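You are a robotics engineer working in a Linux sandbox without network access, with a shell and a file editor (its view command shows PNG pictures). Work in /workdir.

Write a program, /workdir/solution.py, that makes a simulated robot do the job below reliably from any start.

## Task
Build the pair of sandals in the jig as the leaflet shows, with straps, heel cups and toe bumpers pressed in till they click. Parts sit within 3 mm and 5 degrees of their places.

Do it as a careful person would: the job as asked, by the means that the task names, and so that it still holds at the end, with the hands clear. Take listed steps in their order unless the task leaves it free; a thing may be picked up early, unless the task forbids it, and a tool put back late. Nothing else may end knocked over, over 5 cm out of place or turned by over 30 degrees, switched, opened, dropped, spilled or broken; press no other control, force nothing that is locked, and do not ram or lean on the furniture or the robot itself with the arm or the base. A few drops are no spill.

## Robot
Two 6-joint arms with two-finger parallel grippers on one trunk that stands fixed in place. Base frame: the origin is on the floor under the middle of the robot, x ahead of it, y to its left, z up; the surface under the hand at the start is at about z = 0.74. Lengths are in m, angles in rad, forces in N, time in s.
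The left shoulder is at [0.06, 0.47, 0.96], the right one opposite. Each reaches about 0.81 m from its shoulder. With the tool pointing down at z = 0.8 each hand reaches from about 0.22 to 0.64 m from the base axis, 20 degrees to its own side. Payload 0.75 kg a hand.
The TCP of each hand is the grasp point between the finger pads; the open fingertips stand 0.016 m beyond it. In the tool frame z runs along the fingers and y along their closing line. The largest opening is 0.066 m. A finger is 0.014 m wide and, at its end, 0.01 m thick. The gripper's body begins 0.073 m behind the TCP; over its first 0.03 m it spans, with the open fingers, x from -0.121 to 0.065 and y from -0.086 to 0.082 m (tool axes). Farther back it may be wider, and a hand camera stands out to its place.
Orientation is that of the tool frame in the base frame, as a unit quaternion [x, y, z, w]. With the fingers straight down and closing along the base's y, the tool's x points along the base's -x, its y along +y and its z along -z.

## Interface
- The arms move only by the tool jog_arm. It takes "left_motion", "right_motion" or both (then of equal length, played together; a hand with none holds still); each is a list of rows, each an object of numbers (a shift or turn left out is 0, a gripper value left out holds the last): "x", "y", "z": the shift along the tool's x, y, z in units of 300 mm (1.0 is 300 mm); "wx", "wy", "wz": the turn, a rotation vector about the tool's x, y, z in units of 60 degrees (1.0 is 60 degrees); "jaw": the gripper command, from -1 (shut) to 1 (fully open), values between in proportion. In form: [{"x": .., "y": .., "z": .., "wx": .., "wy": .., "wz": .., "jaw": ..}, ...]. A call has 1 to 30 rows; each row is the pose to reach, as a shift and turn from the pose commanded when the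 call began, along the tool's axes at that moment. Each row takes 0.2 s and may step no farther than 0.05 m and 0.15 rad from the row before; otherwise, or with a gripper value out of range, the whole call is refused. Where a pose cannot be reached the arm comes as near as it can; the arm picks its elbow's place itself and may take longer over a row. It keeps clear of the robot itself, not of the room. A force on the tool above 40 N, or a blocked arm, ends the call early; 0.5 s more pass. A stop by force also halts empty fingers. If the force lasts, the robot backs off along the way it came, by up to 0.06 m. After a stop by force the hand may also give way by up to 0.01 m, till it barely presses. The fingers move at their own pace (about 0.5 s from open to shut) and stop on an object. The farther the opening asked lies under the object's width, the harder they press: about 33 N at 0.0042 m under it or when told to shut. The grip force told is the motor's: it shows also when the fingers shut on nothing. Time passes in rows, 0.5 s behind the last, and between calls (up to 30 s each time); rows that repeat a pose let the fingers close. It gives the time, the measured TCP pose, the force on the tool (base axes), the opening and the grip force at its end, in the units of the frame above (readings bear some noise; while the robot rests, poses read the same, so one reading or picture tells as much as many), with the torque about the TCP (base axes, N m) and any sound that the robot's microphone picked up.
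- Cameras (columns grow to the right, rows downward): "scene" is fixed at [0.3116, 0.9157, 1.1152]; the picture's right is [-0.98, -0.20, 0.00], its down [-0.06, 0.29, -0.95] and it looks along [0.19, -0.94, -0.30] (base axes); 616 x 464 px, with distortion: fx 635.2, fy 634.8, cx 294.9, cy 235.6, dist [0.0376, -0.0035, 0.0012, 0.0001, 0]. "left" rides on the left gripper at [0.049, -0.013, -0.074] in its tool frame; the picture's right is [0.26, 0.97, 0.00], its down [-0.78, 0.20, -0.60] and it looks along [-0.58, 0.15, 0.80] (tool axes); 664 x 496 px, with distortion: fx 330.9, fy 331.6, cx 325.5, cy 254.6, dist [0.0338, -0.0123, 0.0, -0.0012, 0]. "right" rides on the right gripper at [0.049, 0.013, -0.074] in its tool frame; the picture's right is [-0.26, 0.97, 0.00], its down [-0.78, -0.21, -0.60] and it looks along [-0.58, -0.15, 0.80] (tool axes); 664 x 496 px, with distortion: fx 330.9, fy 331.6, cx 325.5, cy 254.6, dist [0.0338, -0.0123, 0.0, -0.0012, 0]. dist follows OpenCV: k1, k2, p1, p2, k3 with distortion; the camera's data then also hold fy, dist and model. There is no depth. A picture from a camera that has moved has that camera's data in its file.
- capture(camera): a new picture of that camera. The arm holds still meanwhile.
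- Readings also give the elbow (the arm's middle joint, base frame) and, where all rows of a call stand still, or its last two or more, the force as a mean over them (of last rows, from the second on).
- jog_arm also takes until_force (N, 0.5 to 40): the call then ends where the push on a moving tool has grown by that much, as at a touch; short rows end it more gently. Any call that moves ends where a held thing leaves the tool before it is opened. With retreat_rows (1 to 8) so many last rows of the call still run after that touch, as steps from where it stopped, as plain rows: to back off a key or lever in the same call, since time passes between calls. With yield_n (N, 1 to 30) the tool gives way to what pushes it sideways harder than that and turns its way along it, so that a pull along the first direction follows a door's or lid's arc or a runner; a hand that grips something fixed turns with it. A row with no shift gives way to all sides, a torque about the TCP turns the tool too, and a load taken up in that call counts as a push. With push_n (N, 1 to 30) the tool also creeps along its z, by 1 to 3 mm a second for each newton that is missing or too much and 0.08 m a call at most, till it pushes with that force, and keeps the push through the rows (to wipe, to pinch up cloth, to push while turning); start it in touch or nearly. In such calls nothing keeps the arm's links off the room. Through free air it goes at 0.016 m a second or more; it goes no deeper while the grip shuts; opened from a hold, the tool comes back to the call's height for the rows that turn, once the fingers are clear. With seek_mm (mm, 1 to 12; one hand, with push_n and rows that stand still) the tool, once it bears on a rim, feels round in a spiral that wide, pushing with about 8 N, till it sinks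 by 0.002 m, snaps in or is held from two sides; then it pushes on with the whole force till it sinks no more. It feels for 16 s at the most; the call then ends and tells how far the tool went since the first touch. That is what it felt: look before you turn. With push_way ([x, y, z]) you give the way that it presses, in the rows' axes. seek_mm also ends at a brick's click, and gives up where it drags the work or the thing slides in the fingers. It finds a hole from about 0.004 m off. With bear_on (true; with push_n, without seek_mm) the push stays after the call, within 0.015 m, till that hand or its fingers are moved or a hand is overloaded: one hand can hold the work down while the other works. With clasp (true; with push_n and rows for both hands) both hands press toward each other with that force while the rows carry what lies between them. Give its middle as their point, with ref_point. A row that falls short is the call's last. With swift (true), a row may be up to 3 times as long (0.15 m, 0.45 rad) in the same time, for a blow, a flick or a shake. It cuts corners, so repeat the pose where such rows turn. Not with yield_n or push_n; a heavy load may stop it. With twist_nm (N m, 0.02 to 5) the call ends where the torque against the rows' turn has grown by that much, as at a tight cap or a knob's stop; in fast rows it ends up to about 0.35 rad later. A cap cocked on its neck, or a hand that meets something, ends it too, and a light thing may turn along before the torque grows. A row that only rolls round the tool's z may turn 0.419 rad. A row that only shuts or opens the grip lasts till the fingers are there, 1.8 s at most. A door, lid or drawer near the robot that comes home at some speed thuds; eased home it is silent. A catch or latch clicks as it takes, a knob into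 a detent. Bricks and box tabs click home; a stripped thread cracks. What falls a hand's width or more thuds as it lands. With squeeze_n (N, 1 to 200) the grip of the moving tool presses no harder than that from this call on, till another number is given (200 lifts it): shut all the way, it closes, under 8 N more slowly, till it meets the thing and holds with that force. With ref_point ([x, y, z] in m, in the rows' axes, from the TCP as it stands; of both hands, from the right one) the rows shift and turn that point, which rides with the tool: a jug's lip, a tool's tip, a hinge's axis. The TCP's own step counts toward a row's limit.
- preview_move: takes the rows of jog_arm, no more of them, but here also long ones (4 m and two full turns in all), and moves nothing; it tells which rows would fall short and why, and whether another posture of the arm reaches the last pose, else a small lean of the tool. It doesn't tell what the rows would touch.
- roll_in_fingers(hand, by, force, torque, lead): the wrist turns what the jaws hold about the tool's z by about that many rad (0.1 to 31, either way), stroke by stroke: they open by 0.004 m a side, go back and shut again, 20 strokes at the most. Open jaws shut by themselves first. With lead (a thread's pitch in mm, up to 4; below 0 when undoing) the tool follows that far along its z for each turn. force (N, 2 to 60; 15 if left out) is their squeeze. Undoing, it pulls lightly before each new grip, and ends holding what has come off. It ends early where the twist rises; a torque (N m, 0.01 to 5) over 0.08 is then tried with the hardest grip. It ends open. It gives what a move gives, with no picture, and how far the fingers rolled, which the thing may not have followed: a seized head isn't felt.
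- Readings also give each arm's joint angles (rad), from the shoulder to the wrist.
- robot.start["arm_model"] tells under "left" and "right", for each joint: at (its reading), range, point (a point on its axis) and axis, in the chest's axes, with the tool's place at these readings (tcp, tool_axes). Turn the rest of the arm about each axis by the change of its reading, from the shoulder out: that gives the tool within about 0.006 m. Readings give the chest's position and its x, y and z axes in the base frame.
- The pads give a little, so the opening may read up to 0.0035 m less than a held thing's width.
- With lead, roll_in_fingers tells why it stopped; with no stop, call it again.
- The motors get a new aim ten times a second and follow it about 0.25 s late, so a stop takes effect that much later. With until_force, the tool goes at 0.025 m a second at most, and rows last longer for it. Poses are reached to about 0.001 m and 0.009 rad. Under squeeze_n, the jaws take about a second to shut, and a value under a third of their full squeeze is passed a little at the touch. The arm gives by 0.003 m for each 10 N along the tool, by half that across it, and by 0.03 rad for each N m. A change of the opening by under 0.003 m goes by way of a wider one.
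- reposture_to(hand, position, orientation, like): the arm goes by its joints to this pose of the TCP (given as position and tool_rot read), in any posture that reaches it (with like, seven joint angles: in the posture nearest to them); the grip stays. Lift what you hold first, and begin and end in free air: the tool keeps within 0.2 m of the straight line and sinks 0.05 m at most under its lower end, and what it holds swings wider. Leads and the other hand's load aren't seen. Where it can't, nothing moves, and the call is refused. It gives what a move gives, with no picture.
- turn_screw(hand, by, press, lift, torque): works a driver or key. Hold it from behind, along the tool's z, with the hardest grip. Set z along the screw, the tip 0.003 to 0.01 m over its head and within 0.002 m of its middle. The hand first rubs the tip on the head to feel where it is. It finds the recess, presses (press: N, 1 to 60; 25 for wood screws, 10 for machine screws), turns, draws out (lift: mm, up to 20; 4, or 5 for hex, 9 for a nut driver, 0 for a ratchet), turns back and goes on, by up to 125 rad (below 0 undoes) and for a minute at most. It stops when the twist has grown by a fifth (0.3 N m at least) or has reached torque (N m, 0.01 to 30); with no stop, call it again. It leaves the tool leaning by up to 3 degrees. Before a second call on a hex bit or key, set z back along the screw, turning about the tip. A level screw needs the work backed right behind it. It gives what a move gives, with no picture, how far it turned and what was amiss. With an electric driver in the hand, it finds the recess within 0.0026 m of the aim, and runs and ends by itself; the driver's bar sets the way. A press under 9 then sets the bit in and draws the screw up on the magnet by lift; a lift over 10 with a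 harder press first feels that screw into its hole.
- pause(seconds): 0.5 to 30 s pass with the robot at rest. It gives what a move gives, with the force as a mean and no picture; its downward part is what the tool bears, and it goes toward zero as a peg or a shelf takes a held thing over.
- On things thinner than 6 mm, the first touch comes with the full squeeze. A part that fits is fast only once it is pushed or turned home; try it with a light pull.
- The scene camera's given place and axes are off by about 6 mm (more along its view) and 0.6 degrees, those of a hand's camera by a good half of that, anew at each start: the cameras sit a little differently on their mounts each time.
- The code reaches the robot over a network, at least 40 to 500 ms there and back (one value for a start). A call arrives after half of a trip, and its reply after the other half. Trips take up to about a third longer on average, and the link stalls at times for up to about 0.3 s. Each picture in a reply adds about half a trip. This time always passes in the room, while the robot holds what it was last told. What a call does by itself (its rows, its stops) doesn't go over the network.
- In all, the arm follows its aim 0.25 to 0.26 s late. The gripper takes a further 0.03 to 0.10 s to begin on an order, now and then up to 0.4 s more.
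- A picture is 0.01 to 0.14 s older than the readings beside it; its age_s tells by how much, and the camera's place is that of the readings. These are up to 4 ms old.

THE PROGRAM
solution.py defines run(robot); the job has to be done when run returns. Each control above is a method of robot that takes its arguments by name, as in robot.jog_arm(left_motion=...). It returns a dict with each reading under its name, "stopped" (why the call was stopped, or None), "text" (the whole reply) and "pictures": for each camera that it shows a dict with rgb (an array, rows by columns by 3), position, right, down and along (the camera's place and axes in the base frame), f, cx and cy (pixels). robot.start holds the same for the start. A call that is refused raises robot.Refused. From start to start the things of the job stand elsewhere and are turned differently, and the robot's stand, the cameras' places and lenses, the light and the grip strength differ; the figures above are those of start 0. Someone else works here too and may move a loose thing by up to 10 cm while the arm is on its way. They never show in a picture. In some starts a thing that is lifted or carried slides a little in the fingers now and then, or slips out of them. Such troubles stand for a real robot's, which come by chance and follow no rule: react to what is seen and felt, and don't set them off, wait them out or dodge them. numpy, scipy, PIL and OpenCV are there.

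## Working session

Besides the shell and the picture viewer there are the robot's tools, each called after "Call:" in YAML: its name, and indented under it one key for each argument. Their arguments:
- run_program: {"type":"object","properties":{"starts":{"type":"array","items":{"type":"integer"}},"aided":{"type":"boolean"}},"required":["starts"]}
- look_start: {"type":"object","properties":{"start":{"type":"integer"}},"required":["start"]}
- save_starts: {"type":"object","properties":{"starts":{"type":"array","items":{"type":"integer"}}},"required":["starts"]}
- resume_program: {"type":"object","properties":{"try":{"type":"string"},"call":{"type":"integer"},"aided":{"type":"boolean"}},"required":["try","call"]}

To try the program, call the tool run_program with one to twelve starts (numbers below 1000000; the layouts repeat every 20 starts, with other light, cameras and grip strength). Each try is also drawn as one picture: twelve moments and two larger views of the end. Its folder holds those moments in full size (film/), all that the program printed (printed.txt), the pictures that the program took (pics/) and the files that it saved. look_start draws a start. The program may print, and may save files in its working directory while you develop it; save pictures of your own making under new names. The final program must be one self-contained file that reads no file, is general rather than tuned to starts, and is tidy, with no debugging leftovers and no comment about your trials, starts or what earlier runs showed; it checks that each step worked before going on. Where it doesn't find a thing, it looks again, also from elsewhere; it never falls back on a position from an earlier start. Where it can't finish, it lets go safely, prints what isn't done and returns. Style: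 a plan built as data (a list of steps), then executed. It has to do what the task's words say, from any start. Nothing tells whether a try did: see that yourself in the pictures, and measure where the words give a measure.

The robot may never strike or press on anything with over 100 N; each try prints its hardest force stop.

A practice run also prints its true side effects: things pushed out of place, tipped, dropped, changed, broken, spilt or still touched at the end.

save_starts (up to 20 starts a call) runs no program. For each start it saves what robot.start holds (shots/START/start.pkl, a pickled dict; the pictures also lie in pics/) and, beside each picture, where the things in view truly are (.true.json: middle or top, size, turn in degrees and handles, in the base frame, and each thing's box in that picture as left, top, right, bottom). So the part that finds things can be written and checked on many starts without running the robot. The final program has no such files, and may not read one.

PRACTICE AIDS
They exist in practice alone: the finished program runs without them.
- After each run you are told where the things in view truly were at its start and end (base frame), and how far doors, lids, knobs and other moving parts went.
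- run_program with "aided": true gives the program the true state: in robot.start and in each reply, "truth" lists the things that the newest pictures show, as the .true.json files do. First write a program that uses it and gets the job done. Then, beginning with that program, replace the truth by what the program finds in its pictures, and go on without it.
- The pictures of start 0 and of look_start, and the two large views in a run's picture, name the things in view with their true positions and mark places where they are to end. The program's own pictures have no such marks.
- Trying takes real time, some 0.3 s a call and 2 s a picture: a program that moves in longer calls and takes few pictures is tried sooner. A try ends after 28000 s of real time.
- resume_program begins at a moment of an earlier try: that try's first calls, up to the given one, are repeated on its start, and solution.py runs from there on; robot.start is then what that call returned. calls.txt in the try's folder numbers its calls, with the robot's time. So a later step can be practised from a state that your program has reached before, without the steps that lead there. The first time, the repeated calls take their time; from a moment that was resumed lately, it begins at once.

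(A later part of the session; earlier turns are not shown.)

```bash
cd /workdir && cat src/a_head.py src/b_shapes.py src/c_models.py
```

```text
"""Builds the pair of sandals in the jig, in the order of the leaflet."""
import itertools
from collections import Counter, namedtuple
from contextlib import suppress

import cv2
import numpy as np
from scipy.interpolate import CubicSpline
from scipy.spatial.transform import Rotation

MM = 0.001
DEG = np.pi / 180
TABLE = 0.74
UP = np.array([0.0, 0.0, 1.0])
UNITS = np.repeat([MM, DEG], 3)


# ---------------------------------------------------------------- poses (4 x 4 matrices)

def rot(vector):
    return cv2.Rodrigues(np.array(vector, float))[0]


def rotvec(matrix):
    return Rotation.from_matrix(matrix).as_rotvec()


def rx(angle):
    return rot([angle, 0, 0])


def ry(angle):
    return rot([0, angle, 0])


def rz(angle):
    return rot([0, 0, angle])


def pose(position=(0, 0, 0), axes=None):
    out = np.eye(4)
    out[:3, 3] = position
    if axes is not None:
        out[:3, :3] = axes
    return out


def inverse(a):
    return pose(-a[:3, :3].T @ a[:3, 3], a[:3, :3].T)


def apply(a, points):
    return np.asarray(points) @ a[:3, :3].T + a[:3, 3]


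def nudged(a, delta):
    """The pose shifted by delta[:3] and turned about its origin by delta[3:], in the outer axes."""
    return pose(a[:3, 3] + delta[:3], rot(delta[3:]) @ a[:3, :3])


def shifted(a, shift):
    return pose(a[:3, 3] + shift, a[:3, :3])


def difference(a, b):
    """The nudge that takes pose b to pose a."""
    return np.r_[a[:3, 3] - b[:3, 3], rotvec(a[:3, :3] @ b[:3, :3].T)]


def turned(axes):
    """Takes a nudge into other axes."""
    out = np.zeros((6, 6))
    out[:3, :3] = out[3:, 3:] = axes
    return out


def yaw_of(a):
    return np.arctan2(a[1, 0], a[0, 0])


def unit(vectors):
    return vectors / np.maximum(np.linalg.norm(vectors, axis=-1, keepdims=True), 1e-12)


def norm(vector):
    return float(np.linalg.norm(vector))


# ---------------------------------------------------------------- shapes (outlines in mm)

def resampled(points, step=0.25):
    """A closed outline with evenly spaced points, counter-clockwise."""
    points = np.asarray(points, float)
    ring = np.vstack([points, points[:1]])
    if np.sum(ring[:-1, 0] * ring[1:, 1] - ring[1:, 0] * ring[:-1, 1]) < 0:
        ring = ring[::-1]
    along = np.r_[0, np.cumsum(np.linalg.norm(np.diff(ring, axis=0), axis=1))]
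    at = np.linspace(0, along[-1], int(along[-1] / step), endpoint=False)
    return np.c_[np.interp(at, along, ring[:, 0]), np.interp(at, along, ring[:, 1])]


def curve(points, closed=False, count=300):
    points = np.asarray(points, float)
    if closed:
        points = np.vstack([points, points[:1]])
    along = np.r_[0, np.cumsum(np.linalg.norm(np.diff(points, axis=0), axis=1))]
    spline = CubicSpline(along, points, bc_type="periodic" if closed else "not-a-knot")
    return spline(np.linspace(0, along[-1], count, endpoint=not closed))


def oblong(x, y, length, width, radius):
    corners = []
    for quarter, (sx, sy) in enumerate(((1, 1), (-1, 1), (-1, -1), (1, -1))):
        angle = (quarter + np.linspace(0, 1, 13)) * np.pi / 2
        corners.append(np.c_[x + sx * (length / 2 - radius) + radius * np.cos(angle),
                             y + sy * (width / 2 - radius) + radius * np.sin(angle)])
    return np.vstack(corners)


def disc(x, y, diameter):
    return oblong(x, y, diameter, diameter, diameter / 2)


def band(line, width, rounded=False):
    """The outline of a strip along a line, with square or round ends."""
    tangent = unit(np.gradient(line, axis=0))
    side = tangent[:, ::-1] * [-1, 1]
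    angle = np.linspace(0, np.pi, 13)[1:-1, None]
    outline = []
    for sign, end in ((1, -1), (-1, 0)):
        outline.append((line + sign * side * width / 2)[::sign])
        if rounded:
            outline.append(line[end] + sign * width / 2 * (np.cos(angle) * side[end] + np.sin(angle) * tangent[end]))
    return np.vstack(outline)


def both_halves(half, axis):
    """A line from its first half, which ends on the mirror line."""
    half = np.asarray(half, float)
    return np.vstack([half, half[-2::-1] * np.where(np.arange(2) == axis, -1, 1)])


Edges = namedtuple("Edges", "point normal tangent colour rim doubt")


class Prism:
    """An outline with holes, extruded from low to high along the z of its axes, with bevelled rims."""
    CELL = 0.4

    def __init__(self, outline, low, high, colour, bevel=(0, 0), holes=(), hole_bevel=0.0, axes=np.eye(3),
                 doubt=0.3, hidden=()):
        self.low, self.high, self.colour, self.axes = low, high, colour, axes
        self.bevel, self.hole_bevel, self.doubt, self.hidden = bevel, hole_bevel, doubt, hidden
        self.loops = [resampled(outline)] + [resampled(hole)[::-1] for hole in holes]
        self.normals = [unit(np.roll(loop, -2, 0) - np.roll(loop, 2, 0))[:, ::-1] * [1, -1] for loop in self.loops]
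        self.box = np.array([[*self.loops[0].min(0), low], [*self.loops[0].max(0), high]])
        self.corner = self.box[0, :2] - 2
        filled = np.zeros(((self.box[1, :2] + 2 - self.corner) / self.CELL).astype(int)[::-1], np.uint8)
        cv2.fillPoly(filled, [np.int32((loop - self.corner) / self.CELL * 16) for loop in self.loops], 1, shift=4)
        self.depth_map = (cv2.distanceTransform(filled, cv2.DIST_L2, 5) - 1) * self.CELL

    def rims(self):
        """Points round the lower and the upper rim (metres, in the body's frame)."""
        loop = self.loops[0][::6]
        return np.array([np.c_[loop, np.full(len(loop), level)] for level in (self.low, self.high)]) @ self.axes.T * MM

    def depth(self, points):
        """How far points (mm, in the prism's axes) lie inside it; negative outside."""
        cell = np.rint((points[..., :2] - self.corner) / self.CELL).astype(int)
        rows, columns = self.depth_map.shape
        side = self.depth_map[np.clip(cell[..., 1], 0, rows - 1), np.clip(cell[..., 0], 0, columns - 1)]
        under, over = self.high - points[..., 2], points[..., 2] - self.low
        return np.minimum.reduce([side, under, over, (side + under - self.bevel[1]) * 0.7,
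                                  (side + over - self.bevel[0]) * 0.7])

    def hides(self, eye, points):
        """Which points the prism hides from the eye (metres, in the body's frame)."""
        eye, points = eye @ self.axes / MM, points @ self.axes / MM
        way = np.where(abs(eye - points) < 1e-9, 1e-9, eye - points)
        cuts = (self.box[:, None] - points) / way
        first, last = np.maximum(cuts.min(0).max(1), 0), np.minimum(cuts.max(0).min(1), 1)
        hit = np.flatnonzero(first < last)
        out = np.zeros(len(points), bool)
        if len(hit):
            at = first[hit, None] + (last - first)[hit, None] * np.linspace(0.01, 0.99, 28)
            out[hit] = self.depth(points[hit, None] + at[..., None] * way[hit, None]).max(1) > 0.45
        return out

    def edges(self, eye, spacing):
        """Points along the contours that the eye sees, about spacing (mm) apart."""
        eye = eye @ self.axes / MM
        found = []

        def add(point, normal, tangent, is_hole):
            count = len(point)
            found.append((point, normal, tangent, np.full(count, is_hole),
                          np.full(count, self.doubt * (0.4 if is_hole else 1))))

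        add(*np.zeros((3, 0, 3)), False)
        for number, (loop, normals) in enumerate(zip(self.loops, self.normals)):
            is_hole = number > 0
            stride = max(1, min(int(spacing / 0.25), len(loop) // 12))
            flat, wall = (np.c_[v[::stride], np.zeros(len(v[::stride]))] for v in (loop, normals))
            for name, level, sign, bevel in (("low", self.low, -1, self.bevel[0]), ("high", self.high, 1, self.bevel[1])):
                if name in self.hidden and not is_hole or is_hole and (eye[2] - level) * sign < 0:
                    continue
                bevel = self.hole_bevel if is_hole else bevel
                sight, cap = flat + UP * level - eye, UP * sign
                a, b = np.sum(wall * sight, 1)[:, None], (sight @ cap)[:, None]
                keep = (a * b < 0)[:, 0] | is_hole
                normal = wall if is_hole else unit(abs(b) * wall + abs(a) * cap)
                point = flat + UP * level - bevel * np.where((abs(a) > abs(b)) | is_hole, wall, cap)
                add(point[keep], normal[keep], np.cross(UP, wall)[keep], is_hole)
            if not is_hole:
                facing = np.sum(normals * (loop - eye[:2]), 1) > 0
                levels = np.arange(self.low + self.bevel[0] + spacing / 2, self.high - self.bevel[1] - 0.5, spacing)
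                for at in np.flatnonzero(facing != np.roll(facing, 1)):
                    normal = unit(np.r_[(loop[at] - eye[:2])[::-1] * [1, -1], 0])
                    ones = np.ones((len(levels), 1))
                    add(np.c_[ones * loop[at], levels], ones * normal * np.sign(normal[:2] @ normals[at]), ones * UP, False)
        point, normal, tangent, rim, doubt = (np.concatenate(column) for column in zip(*found))
        return Edges(point @ self.axes.T * MM, normal @ self.axes.T, tangent @ self.axes.T,
                     np.full(len(point), self.colour, object), rim, doubt * MM)


# ---------------------------------------------------------------- the things of the job (mm; left sandal, toe to +x)

SOLE = curve(@sole@, closed=True)
POCKETS = {"heel cushion": @heel@, "shank": @shank@, "ball cushion": @ball@}
INSERTS = {"heel cushion": (22, 22, 11), "shank": (48, 10, @shankr@), "ball cushion": (32, 22, @ballr@)}
SOCKETS = {"heel cup": @cuph@,
           "toe bumper": @bumh@,
           "instep strap": @insh@,
           "middle strap": @midh@,
           "toe strap": @toeh@}
WALLS = {"heel cup": (@cup@, @cupw@, @cuptop@),
         "toe bumper": (@bum@, @bumw@, @bumtop@)}
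ARCHES = {"instep strap": @ins@,
          "middle strap": @mid@,
          "toe strap": @toe@}
COLOURS = {"outsole": "white", "footbed": "cork", "shank": "black", "heel cushion": "blue", "ball cushion": "pink",
           "heel cup": "teal", "toe bumper": "purple", "instep strap": "red", "middle strap": "orange",
           "toe strap": "yellow"}
SOLE_HEIGHT, TREAD, PEG = 12.0, @tread@, @peg@
PLATE, NEST = @plate@, @nest@
RACK = @rack@
RACK_PLACES = dict(zip(SOCKETS, zip((@cupx@, @bumx@, 0, 0, 0), @slots@)))
UPRIGHT = np.eye(3)
TOPPLED = {"heel cushion": [ry(90 * DEG)], "ball cushion": [rx(90 * DEG)], "shank": [rx(90 * DEG)],
           **dict.fromkeys(WALLS, [ry(90 * DEG), ry(-90 * DEG), rx(180 * DEG)]), **dict.fromkeys(ARCHES, [ry(90 * DEG)])}
ACROSS = np.array([[0.0, 0, 1], [1, 0, 0], [0, 1, 0]])


def pegs_of(kind):
    return np.array(SOCKETS[kind]) - np.mean(SOCKETS[kind], 0)


def pocket(kind):
    length, width, radius = INSERTS[kind]
    return oblong(*POCKETS[kind], length + @clear@, width + @clear@, radius + @clear@ / 2)


def sole_prisms(kind, side):
    flip = [1, side]
    pockets = [name for name in POCKETS if kind == "outsole" or name != "shank"]
    holes = [disc(x, y, @hole@) for places in SOCKETS.values() for x, y in places] + [pocket(name) for name in pockets]
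    holes = [hole * flip for hole in holes]
    if kind == "footbed":
        return [Prism(SOLE * flip, 0, SOLE_HEIGHT, "cork", (@bedbev@, @bedbev@), holes, hidden=["low"])]
    return [Prism(SOLE * flip, TREAD, SOLE_HEIGHT, "white", (0, @solebev@), holes, hidden=["low"]),
            Prism(SOLE * flip, 0, TREAD, "brown", hidden=["low", "high"], doubt=2)]


def part_prisms(kind, side):
    """A part's shape. Its origin is under its middle; that of a pegged part is where the pegs begin."""
    colour = COLOURS[kind]
    if kind in ("outsole", "footbed"):
        return sole_prisms(kind, side)
    if kind in INSERTS:
        height, bevel = (14, @shankbev@) if kind == "shank" else (20, @cushbev@)
        return [Prism(oblong(0, 0, *INSERTS[kind]), 0, height, colour, (bevel, bevel), doubt=0.2)]
    if kind in WALLS:
        half, width, height = WALLS[kind]
        body = Prism(band(curve(both_halves(half, 1)), width, True), 0, height, colour, (0, @cupbev@), doubt=0.2)
    else:
        arch = curve(both_halves(ARCHES[kind], 0))
        outline = band(arch, np.interp(arch[:, 1:], (0, arch[:, 1].max()), @strapw@))
        body = Prism(outline, -8, 8, colour, (@strapbev@, @strapbev@), axes=ACROSS, doubt=0.25)
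    return [body] + [Prism(disc(x, y, @pegd@), -PEG, 0, "peg", (@pegbev@, 0), doubt=0.15, hidden=["high"])
                     for x, y in pegs_of(kind)]


def jig_prisms():
    length, width, height = PLATE
    prisms = [Prism(oblong(0, 0, length, width, @plater@), 0, height, "green", (0, 0.5), doubt=0.5)]
    loop = resampled(SOLE)
    outward = unit(np.roll(loop, -8, 0) - np.roll(loop, 8, 0))[:, ::-1] * [1, -1]
    line = loop + outward * (@ribgap@ + @ribw@ / 2)
    heel_end, toe_end = @ribends@
    for chosen in (loop[:, 0] < heel_end, loop[:, 0] > toe_end):
        start = np.argmax(chosen & ~np.roll(chosen, 1))
        rib = band(np.roll(line, -start, 0)[:chosen.sum():4], @ribw@) + NEST
        prisms += [Prism(rib * [1, side], height, height + @ribh@, "grey", (0, @ribbev@)) for side in (1, -1)]
    return prisms


def rack_prisms():
    length, width, height = RACK
    holes = [disc(x + dx, side * y + dy, @hole@) for kind, (x, y) in RACK_PLACES.items()
             for side in (1, -1) for dx, dy in pegs_of(kind)]
    return [Prism(oblong(0, 0, width, length, @rackr@), 0, height, "green", (0, @rackbev@), holes, doubt=0.5)]


def rack_place(kind, side):
    x, y = RACK_PLACES[kind]
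    return pose(np.array([x, side * y, RACK[2]]) * MM)


def seat(kind, side):
    """Where a part belongs: an outsole in the jig, the others in the frame of the sole that takes them."""
    if kind == "outsole":
        place = (*NEST, 5)
    elif kind == "footbed":
        place = (0, 0, SOLE_HEIGHT)
    elif kind in POCKETS:
        place = (*POCKETS[kind], TREAD)
    else:
        place = (*np.mean(SOCKETS[kind], 0), SOLE_HEIGHT)
    return pose(np.array(place) * [MM, side * MM, MM])


class Body:
    """A rigid thing. Its pose is given in its parent: the base frame (None), another body or a hand's tool."""

    def __init__(self, kind, side, prisms):
        self.kind, self.side, self.prisms = kind, side, prisms
        self.parent, self.pose, self.slot, self.quality = None, None, None, 0
        self.last_place, self.askew = None, False
        self.rims = [prism.rims() for prism in prisms]
        self.points = np.vstack([rims.reshape(-1, 3) for rims in self.rims])
        self.box = np.array([self.points.min(0), self.points.max(0)])
        self.middle, self.radius = self.box.mean(0), norm(self.box[1] - self.box[0]) / 2
        self.cell = np.clip(self.radius / 30, 2 * MM, 4 * MM)
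        lattice = np.stack(np.meshgrid(*(np.arange(*ends, 0.6 * self.cell) for ends in self.box.T)), -1).reshape(-1, 3)
        self.solid = lattice[self.holds(lattice)]

    def __str__(self):
        return {1: "left ", -1: "right ", 0: ""}[self.side] + self.kind

    def edges(self, eye, spacing):
        return Edges(*(np.concatenate(column) for column in zip(*(p.edges(eye, spacing) for p in self.prisms))))

    def hides(self, eye, points):
        return np.any([prism.hides(eye, points) for prism in self.prisms], 0)

    def holds(self, points):
        return np.any([prism.depth(points @ prism.axes / MM) > 0 for prism in self.prisms], 0)

    def resting(self, spot, axes):
        """The pose in which the body, turned to these axes, rests with its middle over a spot."""
        return pose(spot - np.r_[(axes @ self.middle)[:2], (self.points @ axes[2]).min()], axes)
```

```bash
cd /workdir && cat src/d_picture.py src/e_arm.py
```

```text
# ---------------------------------------------------------------- pictures

HUES = {"red": (357, 11, 0.50, 1.1), "orange": (26, 11, 0.72, 1.1), "cork": (30, 12, 0.33, 0.74),
        "brown": (28, 12, 0.45, 0.90), "yellow": (49, 10, 0.55, 1.1), "green": (140, 27, 0.17, 0.75),
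        "teal": (183, 14, 0.45, 1.1), "blue": (214, 13, 0.55, 1.1), "purple": (268, 20, 0.35, 1.1),
        "pink": (335, 15, 0.20, 0.62)}
FINGER = @finger@
Contour = namedtuple("Contour", "point pixel across colour rim doubt")


def ramp(value, zero, one):
    return np.clip((value - zero) / (one - zero), 0, 1)


def sample(image, pixels):
    pixels = pixels.astype(np.float32)
    return cv2.remap(image, pixels[..., 0], pixels[..., 1], cv2.INTER_LINEAR, borderMode=cv2.BORDER_REPLICATE)


def white_balance(rgb):
    """Gains that make the bench, the commonest nearly grey surface, grey."""
    pixels = rgb[::3, ::3].reshape(-1, 3).astype(float)
    pixels = pixels[(pixels.min(1) > 70) & (pixels.max(1) < 245)]
    gains = np.ones(3)
    for limit in (0.25, 0.12, 0.06):
        balanced = pixels * gains
        grey = pixels[np.ptp(balanced, axis=1) < limit * balanced.max(1)]
        if len(grey) > 100:
            gains = 1 / np.median(grey / grey.mean(1, keepdims=True), 0)
    return gains


def finger_points(gap, side):
    """Corners of one finger in the tool frame: tip (2), outer edge, inner edge, knuckle (2)."""
    return (np.array(FINGER) * MM + [0, gap / 2, 0]) * [1, side, 1]


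class Picture:
    def __init__(self, shot, gains):
        self.focus = np.array([shot["f"], shot.get("fy", shot["f"])])
        self.centre = np.array([shot["cx"], shot["cy"]])
        self.distortion = np.array(shot.get("dist", np.zeros(5)), float)
        self.rgb = cv2.GaussianBlur(np.float32(shot["rgb"] * gains), (0, 0), 0.6)
        self.size = np.array(self.rgb.shape[1::-1])
        self.hue, self.saturation, self.value = cv2.split(cv2.cvtColor(self.rgb, cv2.COLOR_RGB2HSV))
        light = self.rgb @ np.float32([0.3, 0.55, 0.15])
        self.channels = np.dstack([light, self.rgb[..., 0] - light, self.rgb[..., 2] - light])
        self.seen = set()
        self.unmask()

    def unmask(self):
        self.clear, self.maps = np.ones(self.hue.shape, np.float32), {}

    def project(self, points):
        """Pixels of points in the camera's frame."""
        flat = points[..., :2] / np.maximum(points[..., 2:], 1e-3)
        flat = flat / np.maximum(1, np.linalg.norm(flat, axis=-1, keepdims=True) / 2.2)
        k1, k2, p1, p2, k3 = self.distortion
        x, y = flat[..., 0], flat[..., 1]
        r = np.minimum(x * x + y * y, 2.0)
        skew = np.stack([2 * p1 * x * y + p2 * (r + 2 * x * x), p1 * (r + 2 * y * y) + 2 * p2 * x * y], -1)
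        return (flat * (1 + r * (k1 + r * (k2 + r * k3)))[..., None] + skew) * self.focus + self.centre

    def slopes(self, points):
        """How the pixels of points change with the points: n x 2 x 3."""
        out = np.zeros((len(points), 2, 3))
        out[:, 0, 0] = out[:, 1, 1] = 1
        out[:, :, 2] = -points[:, :2] / points[:, 2:]
        return out * self.focus[:, None] / points[:, 2:, None]

    def rays(self, pixels):
        flat = (np.reshape(pixels, (-1, 2)) - self.centre) / self.focus
        flat = cv2.undistortPoints(flat[:, None], np.eye(3), self.distortion)[:, 0]
        return np.c_[flat, np.ones(len(flat))]

    def mask_fingers(self, mount, gap):
        covered = np.zeros(self.clear.shape, np.uint8)
        for side in (1, -1):
            corners = apply(inverse(mount), finger_points(gap, side))
            for chosen in ((0, 1, 2, 3), (1, 3, 4, 5)):
                ends = corners[list(chosen)]
                points = np.concatenate([np.linspace(a, b, 12) for a, b in itertools.combinations(ends, 2)])
                cv2.fillConvexPoly(covered, cv2.convexHull(np.int32(self.project(points))), 1)
        self.clear = np.float32(1 - cv2.dilate(covered, np.ones((7, 7), np.uint8)))
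        self.clear[[0, 1, -2, -1]] = self.clear[:, [0, 1, -2, -1]] = 0
        self.maps = {}

    def likeness(self, colour, blur=0):
        """Per pixel, from 0 to 1, how well it matches a colour."""
        if (colour, blur) not in self.maps:
            self.maps[colour, blur] = self.blurred(self.likeness(colour), blur) if blur else self.match(colour)
        return self.maps[colour, blur]

    def blurred(self, image, blur):
        weight = cv2.GaussianBlur(self.clear, (0, 0), blur)
        return cv2.GaussianBlur(image * self.clear, (0, 0), blur) / np.maximum(weight, 0.05)

    def match(self, colour):
        if colour in HUES:
            hue, spread, least, most = HUES[colour]
            off = abs((self.hue - hue + 180) % 360 - 180)
            return (ramp(off, 1.4 * spread, 0.8 * spread) * ramp(self.saturation, least - 0.08, least + 0.04)
                    * ramp(self.saturation, most + 0.08, most - 0.02) * ramp(self.value, 12, 30))
        grey = (self.saturation < 0.15) & (self.clear > 0) & (self.value > 70)
        bench = np.median(self.value[grey]) if grey.sum() > 500 else 150
        if colour == "black":
            tint = self.saturation - 3 / (self.value + 1)
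            return ramp(self.value, 0.6 * bench, 0.4 * bench) * ramp(tint, 0.22, 0.14)
        pale = ramp(self.saturation, 0.3, 0.17) * ramp(self.value, 40, 65)
        return pale * (ramp(self.value, 0.9 * bench, min(1.3 * bench, 250)) * 0.6 + 0.4) if colour == "white" else pale

    def shows_lone_black(self, points):
        """Tells whether black fills the outline of these points and ends there, as the bench's dark edges do not."""
        inside = np.zeros(self.clear.shape, np.uint8)
        cv2.fillConvexPoly(inside, cv2.convexHull(np.int32(self.project(points))), 1)
        black = np.uint8(self.likeness("black", 1) * self.clear > 0.5)
        labels, area = cv2.connectedComponents(black | inside)[1], np.sum(inside * self.clear)
        beyond = np.isin(labels, labels[inside > 0]) & (inside == 0)
        return np.sum(black * inside) > 0.5 * area and beyond.sum() < 1.2 * area

    def contour(self, body, bodies, views, spacing=4.0):
        """The edge points of a body that can be seen; views holds each body's pose in the camera's frame."""
        view = views[body]
        eye = inverse(view)[:3, 3]
        distance = max(norm(np.clip(eye, *body.box) - eye), 0.06)
        edges = body.edges(eye, min(spacing * distance / self.focus[0] / MM, 4.0))
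        points = apply(view, edges.point)
        pixels = self.project(points)
        keep = np.flatnonzero((points[:, 2] > 0.02) & np.all((pixels > 3) & (pixels < self.size - 4), 1))
        keep = keep[self.clear[pixels[keep, 1].astype(int), pixels[keep, 0].astype(int)] > 0]
        for other in bodies:
            back = inverse(views[other])
            if len(keep) and self.may_hide(other, views[other], points[keep]):
                keep = keep[~other.hides(back[:3, 3], apply(back, points[keep]))]
        slopes = self.slopes(points[keep])
        along, outward = (np.einsum("nij,nj->ni", slopes, v[keep] @ view[:3, :3].T) for v in (edges.tangent, edges.normal))
        across = unit(along[:, ::-1] * [1, -1])
        across *= np.where(np.sum(across * outward, 1) < 0, -1, 1)[:, None]
        doubt = np.hypot(0.35, edges.doubt[keep] * self.focus[0] / points[keep, 2])
        return Contour(edges.point[keep], pixels[keep], across, edges.colour[keep], edges.rim[keep], doubt)

    @staticmethod
    def may_hide(body, view, points):
        middle = apply(view, body.middle)
        along = np.clip(points @ middle / np.sum(points * points, 1), 0, 1)
        return np.linalg.norm(along[:, None] * points - middle, axis=1).min() < body.radius

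    def find_edges(self, contour, reach):
        """How far (px) along its normal each contour point meets a fitting edge, and how clear that is (0: none)."""
        count = len(contour.pixel)
        if not count:
            return np.zeros(0), np.zeros(0)
        steps = np.arange(-2 * int(reach) - 7, 2 * int(reach) + 8) / 2
        pixels = contour.pixel[:, None] + steps[:, None] * contour.across[:, None]
        profile, clear = sample(self.channels, pixels), sample(self.clear, pixels)
        own = np.zeros(clear.shape, np.float32)
        for colour in set(contour.colour):
            chosen = contour.colour == colour
            own[chosen] = sample(self.likeness(colour), pixels[chosen])

        def at(values, offset):
            return values[:, 6 + offset:values.shape[1] - 6 + offset]

        change = at(profile, -2) - at(profile, 2)
        tint = np.linalg.norm(change * np.float32([0.5, 1.3, 1.3]), axis=2)
        white, black, peg = (contour.colour[:, None] == colour for colour in ("white", "black", "peg"))
        by_light = white | black | contour.rim[:, None]
        strength = np.where(by_light, np.where(black, -1, 1) * change[..., 0], tint)
        inside, outside = (at(own, -4) + at(own, -6)) / 2, np.minimum(at(own, 4), at(own, 6))
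        score = np.sqrt(np.maximum(strength, 0)) * inside * np.where(by_light, 1, 1 - np.where(peg, 0.7, 0.9) * outside)
        score *= (at(clear, -3) > 0.99) & (at(clear, 3) > 0.99) & (strength > 7)
        peak = (strength[:, 1:-1] >= strength[:, :-2]) & (strength[:, 1:-1] > strength[:, 2:])
        places, score = steps[7:-7], score[:, 1:-1] * peak
        best = np.argmax(score * np.exp(-(places / reach) ** 2), 1)
        rows = np.arange(count)
        before, top, after = (strength[rows, best + k] for k in range(3))
        fine = 0.25 * (before - after) / np.minimum(before - 2 * top + after, -1e-3)
        return places[best] + np.clip(fine, -0.25, 0.25), ramp(score[rows, best], 0.8, 4.0)

    def agreement(self, contour, pixels, blur):
        """For many placings of a contour (m x n x 2), how far its colours lie inside it rather than outside."""
        total = np.zeros(len(pixels))
        for colour in set(contour.colour) - {"peg", "brown"}:
            chosen = contour.colour == colour
            step, at = blur * contour.across[chosen], pixels[:, chosen]
            image = self.likeness(colour, blur * 0.7)
            total += np.sum((sample(image, at - step) - sample(image, at + step)) * sample(self.clear, at), 1)
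        return total


# ---------------------------------------------------------------- the arms

DOWN = np.diag([-1.0, 1, -1])
JOINT_AXES = np.eye(3)[[2, 1, 1, 2, 1, 2]]
LINKS = np.array([[0, 0, 0], [0.06, 0, 0.3], [0, 0, 0.3], [0, 0, 0], [0, 0, 0.1997], [0, 0, 0]])
RANGES = np.array([[-3.04, -1.8, 0.5, -3.04, 0.02, -3.04], [3.04, 1.219, 3.09, 3.04, 2.19, 3.04]])
REACH, BIG_TURN = 0.599, 1.6
OPEN = 0.066
LIGHT, FIRM, FULL = 8, 20, 200
MOUNTS = {"left": pose([0.049, -0.0125, -0.074], rot(np.array([-31.19, -24.01, 72.36]) * DEG)),
          "right": pose([0.049, 0.0125, -0.074], rot(np.array([-25.68, -33.41, 100.85]) * DEG))}
STIFFNESS = np.array([70.0, 250, 230, 100, 100, 14])

# The trim takes readings to true poses: joint offsets, bending under weight, shifts of base and tool, and a
# remainder that wanders as the arm moves.
TRIM_DOUBT = np.r_[[0.035] * 3, [0.05] * 3, [0.02] * 4, [0.005] * 3, [0.001] * 3, [0.005] * 3, [0.0006] * 3, [0.002] * 3]
WANDER = slice(19, 25)

# The lag takes commands to readings: a bias and a friction band for each joint, sag under weight, and a shift of
# the controller's aim.
LAG = np.r_[[0] * 6, 0.0053, 0.026, 0.03, 0.0026, 0.003, 0.006, 0.045, 0.022, 0.03, 0.06, [0] * 3]
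LAG_DOUBT = np.r_[[0.002] * 6, 0.001, 0.004, 0.005, 0.0007, 0.001, 0.0015, 0.006, 0.01, 0.03, 0.03, [0.001] * 3]
STICK_SLIP = np.array([1.5, 2.4, 4.0, 2.5, 3.5, 3.5]) * 0.001
BIAS, AIM = slice(0, 6), slice(16, 19)


Pace = namedtuple("Pace", "last growth most")
BRISK, GENTLE = Pace(0.003, 0.8, 0.032), Pace(0.0015, 0.4, 0.016)
SLOW, RISING = Pace(0.0015, 0.3, 0.005), Pace(0.004, 0.5, 0.006)


class Trouble(Exception):
    """A move or a look did not work out."""


class Link:
    """The robot, with counts of the pops of parts that came out, and of the clicks that it has heard less those."""

    def __init__(self, robot):
        self.robot, self.clicks, self.pops = robot, 0, 0

    def call(self, control, **arguments):
        try:
            reply = getattr(self.robot, control)(**arguments)
        except self.robot.Refused as refusal:
            raise Trouble(f"{control} was refused: {refusal}") from refusal
        heard = str(reply.get("heard"))
        self.pops += heard.count("pop")
        self.clicks += heard.count("snap") - heard.count("pop")
        return reply


def attitude(yaw, tilt):
    """Tool axes with the fingers leaning forward by tilt, then turned about the vertical."""
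    return rz(yaw) @ ry(-tilt) @ DOWN


def length_of(delta):
    return max(norm(delta[:3]), 0.3 * norm(delta[3:]), 1e-9)


def paced(poses, pace):
    """Rows along a chain of poses. They shorten toward its end, so that the arm does not swing past it."""
    poses = poses[::-1]
    deltas = [difference(b, a) for a, b in zip(poses, poses[1:])]
    marks = np.r_[0, np.cumsum([length_of(delta) for delta in deltas])]
    rows, left = [], 0.0
    while left < marks[-1]:
        leg = np.searchsorted(marks, left, "right") - 1
        rows.append(nudged(poses[leg], deltas[leg] * (left - marks[leg]) / length_of(deltas[leg])))
        left += min(pace.most, pace.last + pace.growth * left)
    return rows[::-1]


class Hand:
    """One arm: its readings, its kinematics, and moves to true poses that allow for sag and friction."""

    def __init__(self, link, name):
        self.link, self.name = link, name
        self.side = 1 if name == "left" else -1
        self.signs = np.where(JOINT_AXES[:, 2] > 0, -self.side, 1)
        self.shoulder = np.array([0.06, 0.47 * self.side, 0.96])
        self.mount, self.trim, self.slot = MOUNTS[name], np.zeros(len(TRIM_DOUBT)), None
        self.gains, self.looked_from, self.load, self.load_width = None, None, None, 0
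        self.read(link.robot.start)
        self.command, self.opening, self.squeeze = self.forward(self.angles)[0], OPEN, FULL
        self.lag, self.lag_covariance = LAG.copy(), np.diag(LAG_DOUBT ** 2)
        self.ways, self.run, self.adrift = np.ones(6), np.zeros(6), False

    def read(self, reply):
        self.angles = np.delete(reply[self.name + "_joint angles"], 2)
        self.gap = reply[self.name + "_finger_gap"]

    @property
    def holding(self):
        return self.load is not None and self.gap > max(self.load_width - 0.012, 0.3 * self.load_width)

    def forward(self, angles):
        """The tool's pose and its Jacobian."""
        place, axes, points, ways = self.shoulder, np.eye(3), [], []
        for axis, link, angle in zip(JOINT_AXES * self.signs[:, None], LINKS, angles):
            points.append(place)
            ways.append(axes @ axis)
            axes = axes @ rot(axis * angle)
            place = place + axes @ link
        return pose(place, axes), np.hstack([np.cross(ways, place - np.array(points)), ways]).T

    def wrist(self, tools):
        return tools[..., :3, 3] - tools[..., :3, 2] * LINKS[4, 2] - self.shoulder

    def solve(self, tools):
        """The joint angles for a pose, or for many."""
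        x, y, z = self.wrist(tools).T
        upper, lower, crank = norm(LINKS[1]), LINKS[2, 2], np.arctan2(LINKS[1, 0], LINKS[1, 2])
        span = np.minimum(x * x + y * y + z * z, REACH ** 2)
        bend = np.arccos(np.clip((span - upper ** 2 - lower ** 2) / (2 * upper * lower), -1, 1))
        waist = np.arctan2(y, x)
        lean = np.arctan2(np.hypot(x, y), z) - np.arctan2(lower * np.sin(bend), upper + lower * np.cos(bend))
        rest = Rotation.from_euler("ZY", np.array([waist, lean + bend]).T).inv().as_matrix() @ tools[..., :3, :3]
        wrist = (np.arctan2(rest[..., 1, 2], rest[..., 0, 2]), np.arccos(np.clip(rest[..., 2, 2], -1, 1)),
                 np.arctan2(rest[..., 2, 1], -rest[..., 2, 0]))
        return self.signs * np.array([waist, lean - crank, bend + crank, *wrist]).T

    def true_pose(self, angles):
        """Where the tool truly is at these readings, and how that changes with the trim."""
        weight = -self.forward(angles)[1][2, 1:5]
        tool, jacobian = self.forward(angles + self.trim[:6] + np.r_[0, weight * self.trim[6:10], 0])
        slopes = np.hstack([jacobian, jacobian[:, 1:5] * weight, np.eye(6)[:, :3], turned(tool[:3, :3]), np.eye(6)])
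        return nudged(tool, slopes[:, 10:] @ self.trim[10:]), slopes

    @property
    def tool(self):
        return self.true_pose(self.angles)[0]

    @property
    def camera(self):
        return self.tool @ self.mount

    def reading_for(self, target):
        """The pose that the arm reads when the tool is truly at the target."""
        reading = target
        for _ in range(4):
            angles = self.solve(reading)
            reading = nudged(self.forward(angles)[0], difference(target, self.true_pose(angles)[0]))
        return reading

    def strain(self, targets, reserve):
        """How far (rad) each of many true poses lies beyond the arm's easy range, with a reserve for the shoulder."""
        targets = pose(-self.trim[10:13]) @ targets @ pose(-self.trim[13:16], rot(-self.trim[16:19]))
        angles = self.solve(targets) - self.trim[:6]
        far = np.linalg.norm(targets[:, :2, 3] - self.shoulder[:2], axis=1)
        angles[:, 1:3] -= np.c_[far, far - norm(LINKS[1]) * np.sin(angles[:, 1] + 0.2)] * self.trim[6:8]
        margins = np.array([0.1, reserve, 0.16, 0.6, 0.18, 0.25])
        beyond = np.maximum(RANGES[0] + margins - angles, angles + margins - RANGES[1]).max(1)
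        too_far = np.linalg.norm(self.wrist(targets), axis=1) - REACH
        return np.maximum(0, beyond) + 10 * np.maximum(0, too_far)

    def lag_slopes(self, angles, friction=1.0):
        weight = -self.forward(angles)[1][2, 1:5]
        drag = friction * self.ways * np.r_[1, np.maximum(weight[:2], 0.2), 1, 1, 1]
        return np.hstack([np.eye(6), -np.diag(drag), np.eye(6)[:, 1:5] * weight])

    def command_for(self, angles, push=0.0, friction=1.0):
        """The command that draws the joints to these readings, there to bear down with push (N)."""
        lag = self.lag_slopes(angles, friction) @ self.lag[:AIM.start]
        aim = angles - lag - push * self.forward(angles)[1][2] / STIFFNESS
        command = shifted(self.forward(np.clip(aim, *RANGES))[0], -self.lag[AIM])
        return self.forward(np.clip(self.solve(command), *RANGES))[0]

    def doubt_lag(self, bias, aim):
        self.lag_covariance[BIAS, BIAS] += bias ** 2 * np.eye(6)
        self.lag_covariance[AIM, AIM] += aim ** 2 * np.eye(3)

    def learn_lag(self):
        """Learns from the joints that ran freely at the end of a move."""
        aim, ran = self.solve(shifted(self.command, self.lag[AIM])), self.run > 0.0025
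        slopes = np.hstack([self.lag_slopes(self.angles), np.linalg.pinv(self.forward(aim)[1])[:, :3]])[ran]
        miss = (self.angles - aim)[ran] - slopes[:, :AIM.start] @ self.lag[:AIM.start]
        noise = np.diag(STICK_SLIP[ran] ** 2)
        surprise = miss @ np.linalg.solve(slopes @ self.lag_covariance @ slopes.T + noise, miss) > 18
        self.doubt_lag(0.001 * surprise, 0.004 * surprise)
        gain = self.lag_covariance @ slopes.T @ np.linalg.inv(slopes @ self.lag_covariance @ slopes.T + noise)
        self.lag += gain @ miss
        self.lag_covariance -= gain @ slopes @ self.lag_covariance
        self.doubt_lag(0, 0.001 * surprise)

    def send(self, rows, openings=()):
        """Plays commanded poses as rows, the first of them with openings of their own. Tells whether all ran."""
        openings = [*openings, *[self.opening] * len(rows)]
        for first in range(0, len(rows), 30):
            motion = []
            for row, opening in zip(rows[first:first + 30], openings[first:]):
                step = inverse(self.command) @ row
                values = np.r_[step[:3, 3] / 0.3, rotvec(step[:3, :3]) / (60 * DEG), 2 * opening / OPEN - 1]
                motion.append(dict(zip(("x", "y", "z", "wx", "wy", "wz", "jaw"), map(float, values))))
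            reply = self.link.call("jog_arm", **{self.name + "_motion": motion}, squeeze_n=self.squeeze)
            self.read(reply)
            self.command = rows[first + len(motion) - 1]
            fell_short = reply["stopped"] or "out of reach" in reply["text"]
            if fell_short:
                self.command, self.adrift = self.command_for(self.angles, friction=0.5), True
                self.take_up()
            if self.load is not None and (not self.holding or "left the tool" in str(reply["stopped"])):
                self.load_width = np.inf
                raise Trouble(f"the {self.load} slipped from the fingers")
            if reply["stopped"]:
                raise Trouble(f"the {self.name} hand was {reply['stopped']}")
            if fell_short:
                return False
        return True

    def commands_along(self, track, push=0.0):
        """The commands that take the joints through a list of readings, taking up the slack where one turns back."""
        commands, before = [], self.angles
        for angles in track:
            turning = (angles - before) * self.ways < -0.0005
            self.ways = np.where(turning, -self.ways, self.ways)
            if turning.any():
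                commands.append(self.command_for(before))
            onward = np.maximum((angles - before) * self.ways, 0)
            self.run, before = np.where(turning, 0, self.run) + onward, before + onward * self.ways
            commands.append(self.command_for(angles, push * (angles is track[-1])))
        self.doubt_lag(0.0002 + 0.002 * abs(track[-1] - self.angles).max(), 0.0002)
        return commands

    def follow(self, track, pace, push=None):
        """Takes the joints through a list of readings. With a push (N), the tool may end in touch."""
        self.take_up()
        done = self.send(paced([self.command, *self.commands_along(track, push or 0.0)], pace))
        if done and push is None and not self.adrift:
            self.learn_lag()
        else:
            self.run = np.zeros(6)
        return done

    def release(self, opening, rise, push=0.0):
        """Eases off to a push (N), opens the fingers and rises, all in one go, so that the hand does not jump."""
        eased = self.command_for(self.angles, push, friction=0.0)
        easing = paced([self.command, eased], SLOW) + [eased]
        away = self.commands_along(self.track_to(self.reading_for(shifted(self.tool, UP * rise))))
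        before, self.opening, self.run = self.opening, min(opening, OPEN), np.zeros(6)
        self.send(easing + [eased] * 2 + paced([eased, *away], RISING), [before] * len(easing))

    def way_to(self, target):
        """True poses along the straight way to a target. A big turn goes the way round that the joints allow."""
        tool, shares = self.tool, np.linspace(0, 1, 25)
        delta, change = difference(target, tool), self.solve(self.reading_for(target)) - self.angles
        way = [nudged(tool, delta * share) for share in shares]
        if abs(change[3:]).max() > BIG_TURN:
            way = [pose(at[:3, 3], self.true_pose(self.angles + change * share)[0][:3, :3]) for at, share in zip(way, shares)]
        return way, abs(change[3:]).max() > BIG_TURN

    def track_to(self, reading):
        """Readings along the straight way to a pose."""
        delta = difference(self.forward(self.angles)[0], reading)
        count = int(length_of(delta) / 0.015) + 1
        return [self.solve(nudged(reading, delta * left / count)) for left in range(count)[::-1]]

    def move(self, target, pace=BRISK, push=None):
        return self.follow(self.track_to(self.reading_for(target)), pace, push)

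    def approach(self, target, pace=GENTLE, back=0.004):
        """Goes to a true pose so that each joint ends running the way it will run when the tool goes on down."""
        reading = self.reading_for(target)
        goal = self.solve(reading)
        descent = goal - self.solve(shifted(reading, UP * back))
        before = goal - np.where(descent < 0, -1, 1) * np.clip(abs(descent), back, 3 * back)
        return self.follow(self.track_to(self.forward(before)[0]) + [goal], pace)

    def shut(self, squeeze):
        self.opening, self.squeeze = 0, squeeze
        self.send([self.command] * 3)

    def start_from(self, target):
        """Goes to a pose by the joints, so that the commanded pose is known exactly."""
        reply = self.link.call("reposture_to", hand=self.name, position=target[:3, 3].tolist(),
                               orientation=Rotation.from_matrix(target[:3, :3]).as_quat().tolist(),
                               like=np.insert(self.solve(target), 2, 0).tolist())
        self.read(reply)
        self.adrift = bool(reply["stopped"])
        self.command = self.command_for(self.angles, friction=0.5) if self.adrift else target

    def take_up(self):
        """A move that ends early leaves the commanded pose in doubt. This settles it again."""
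        if self.adrift:
            with suppress(Trouble):
                self.start_from(self.command)
```

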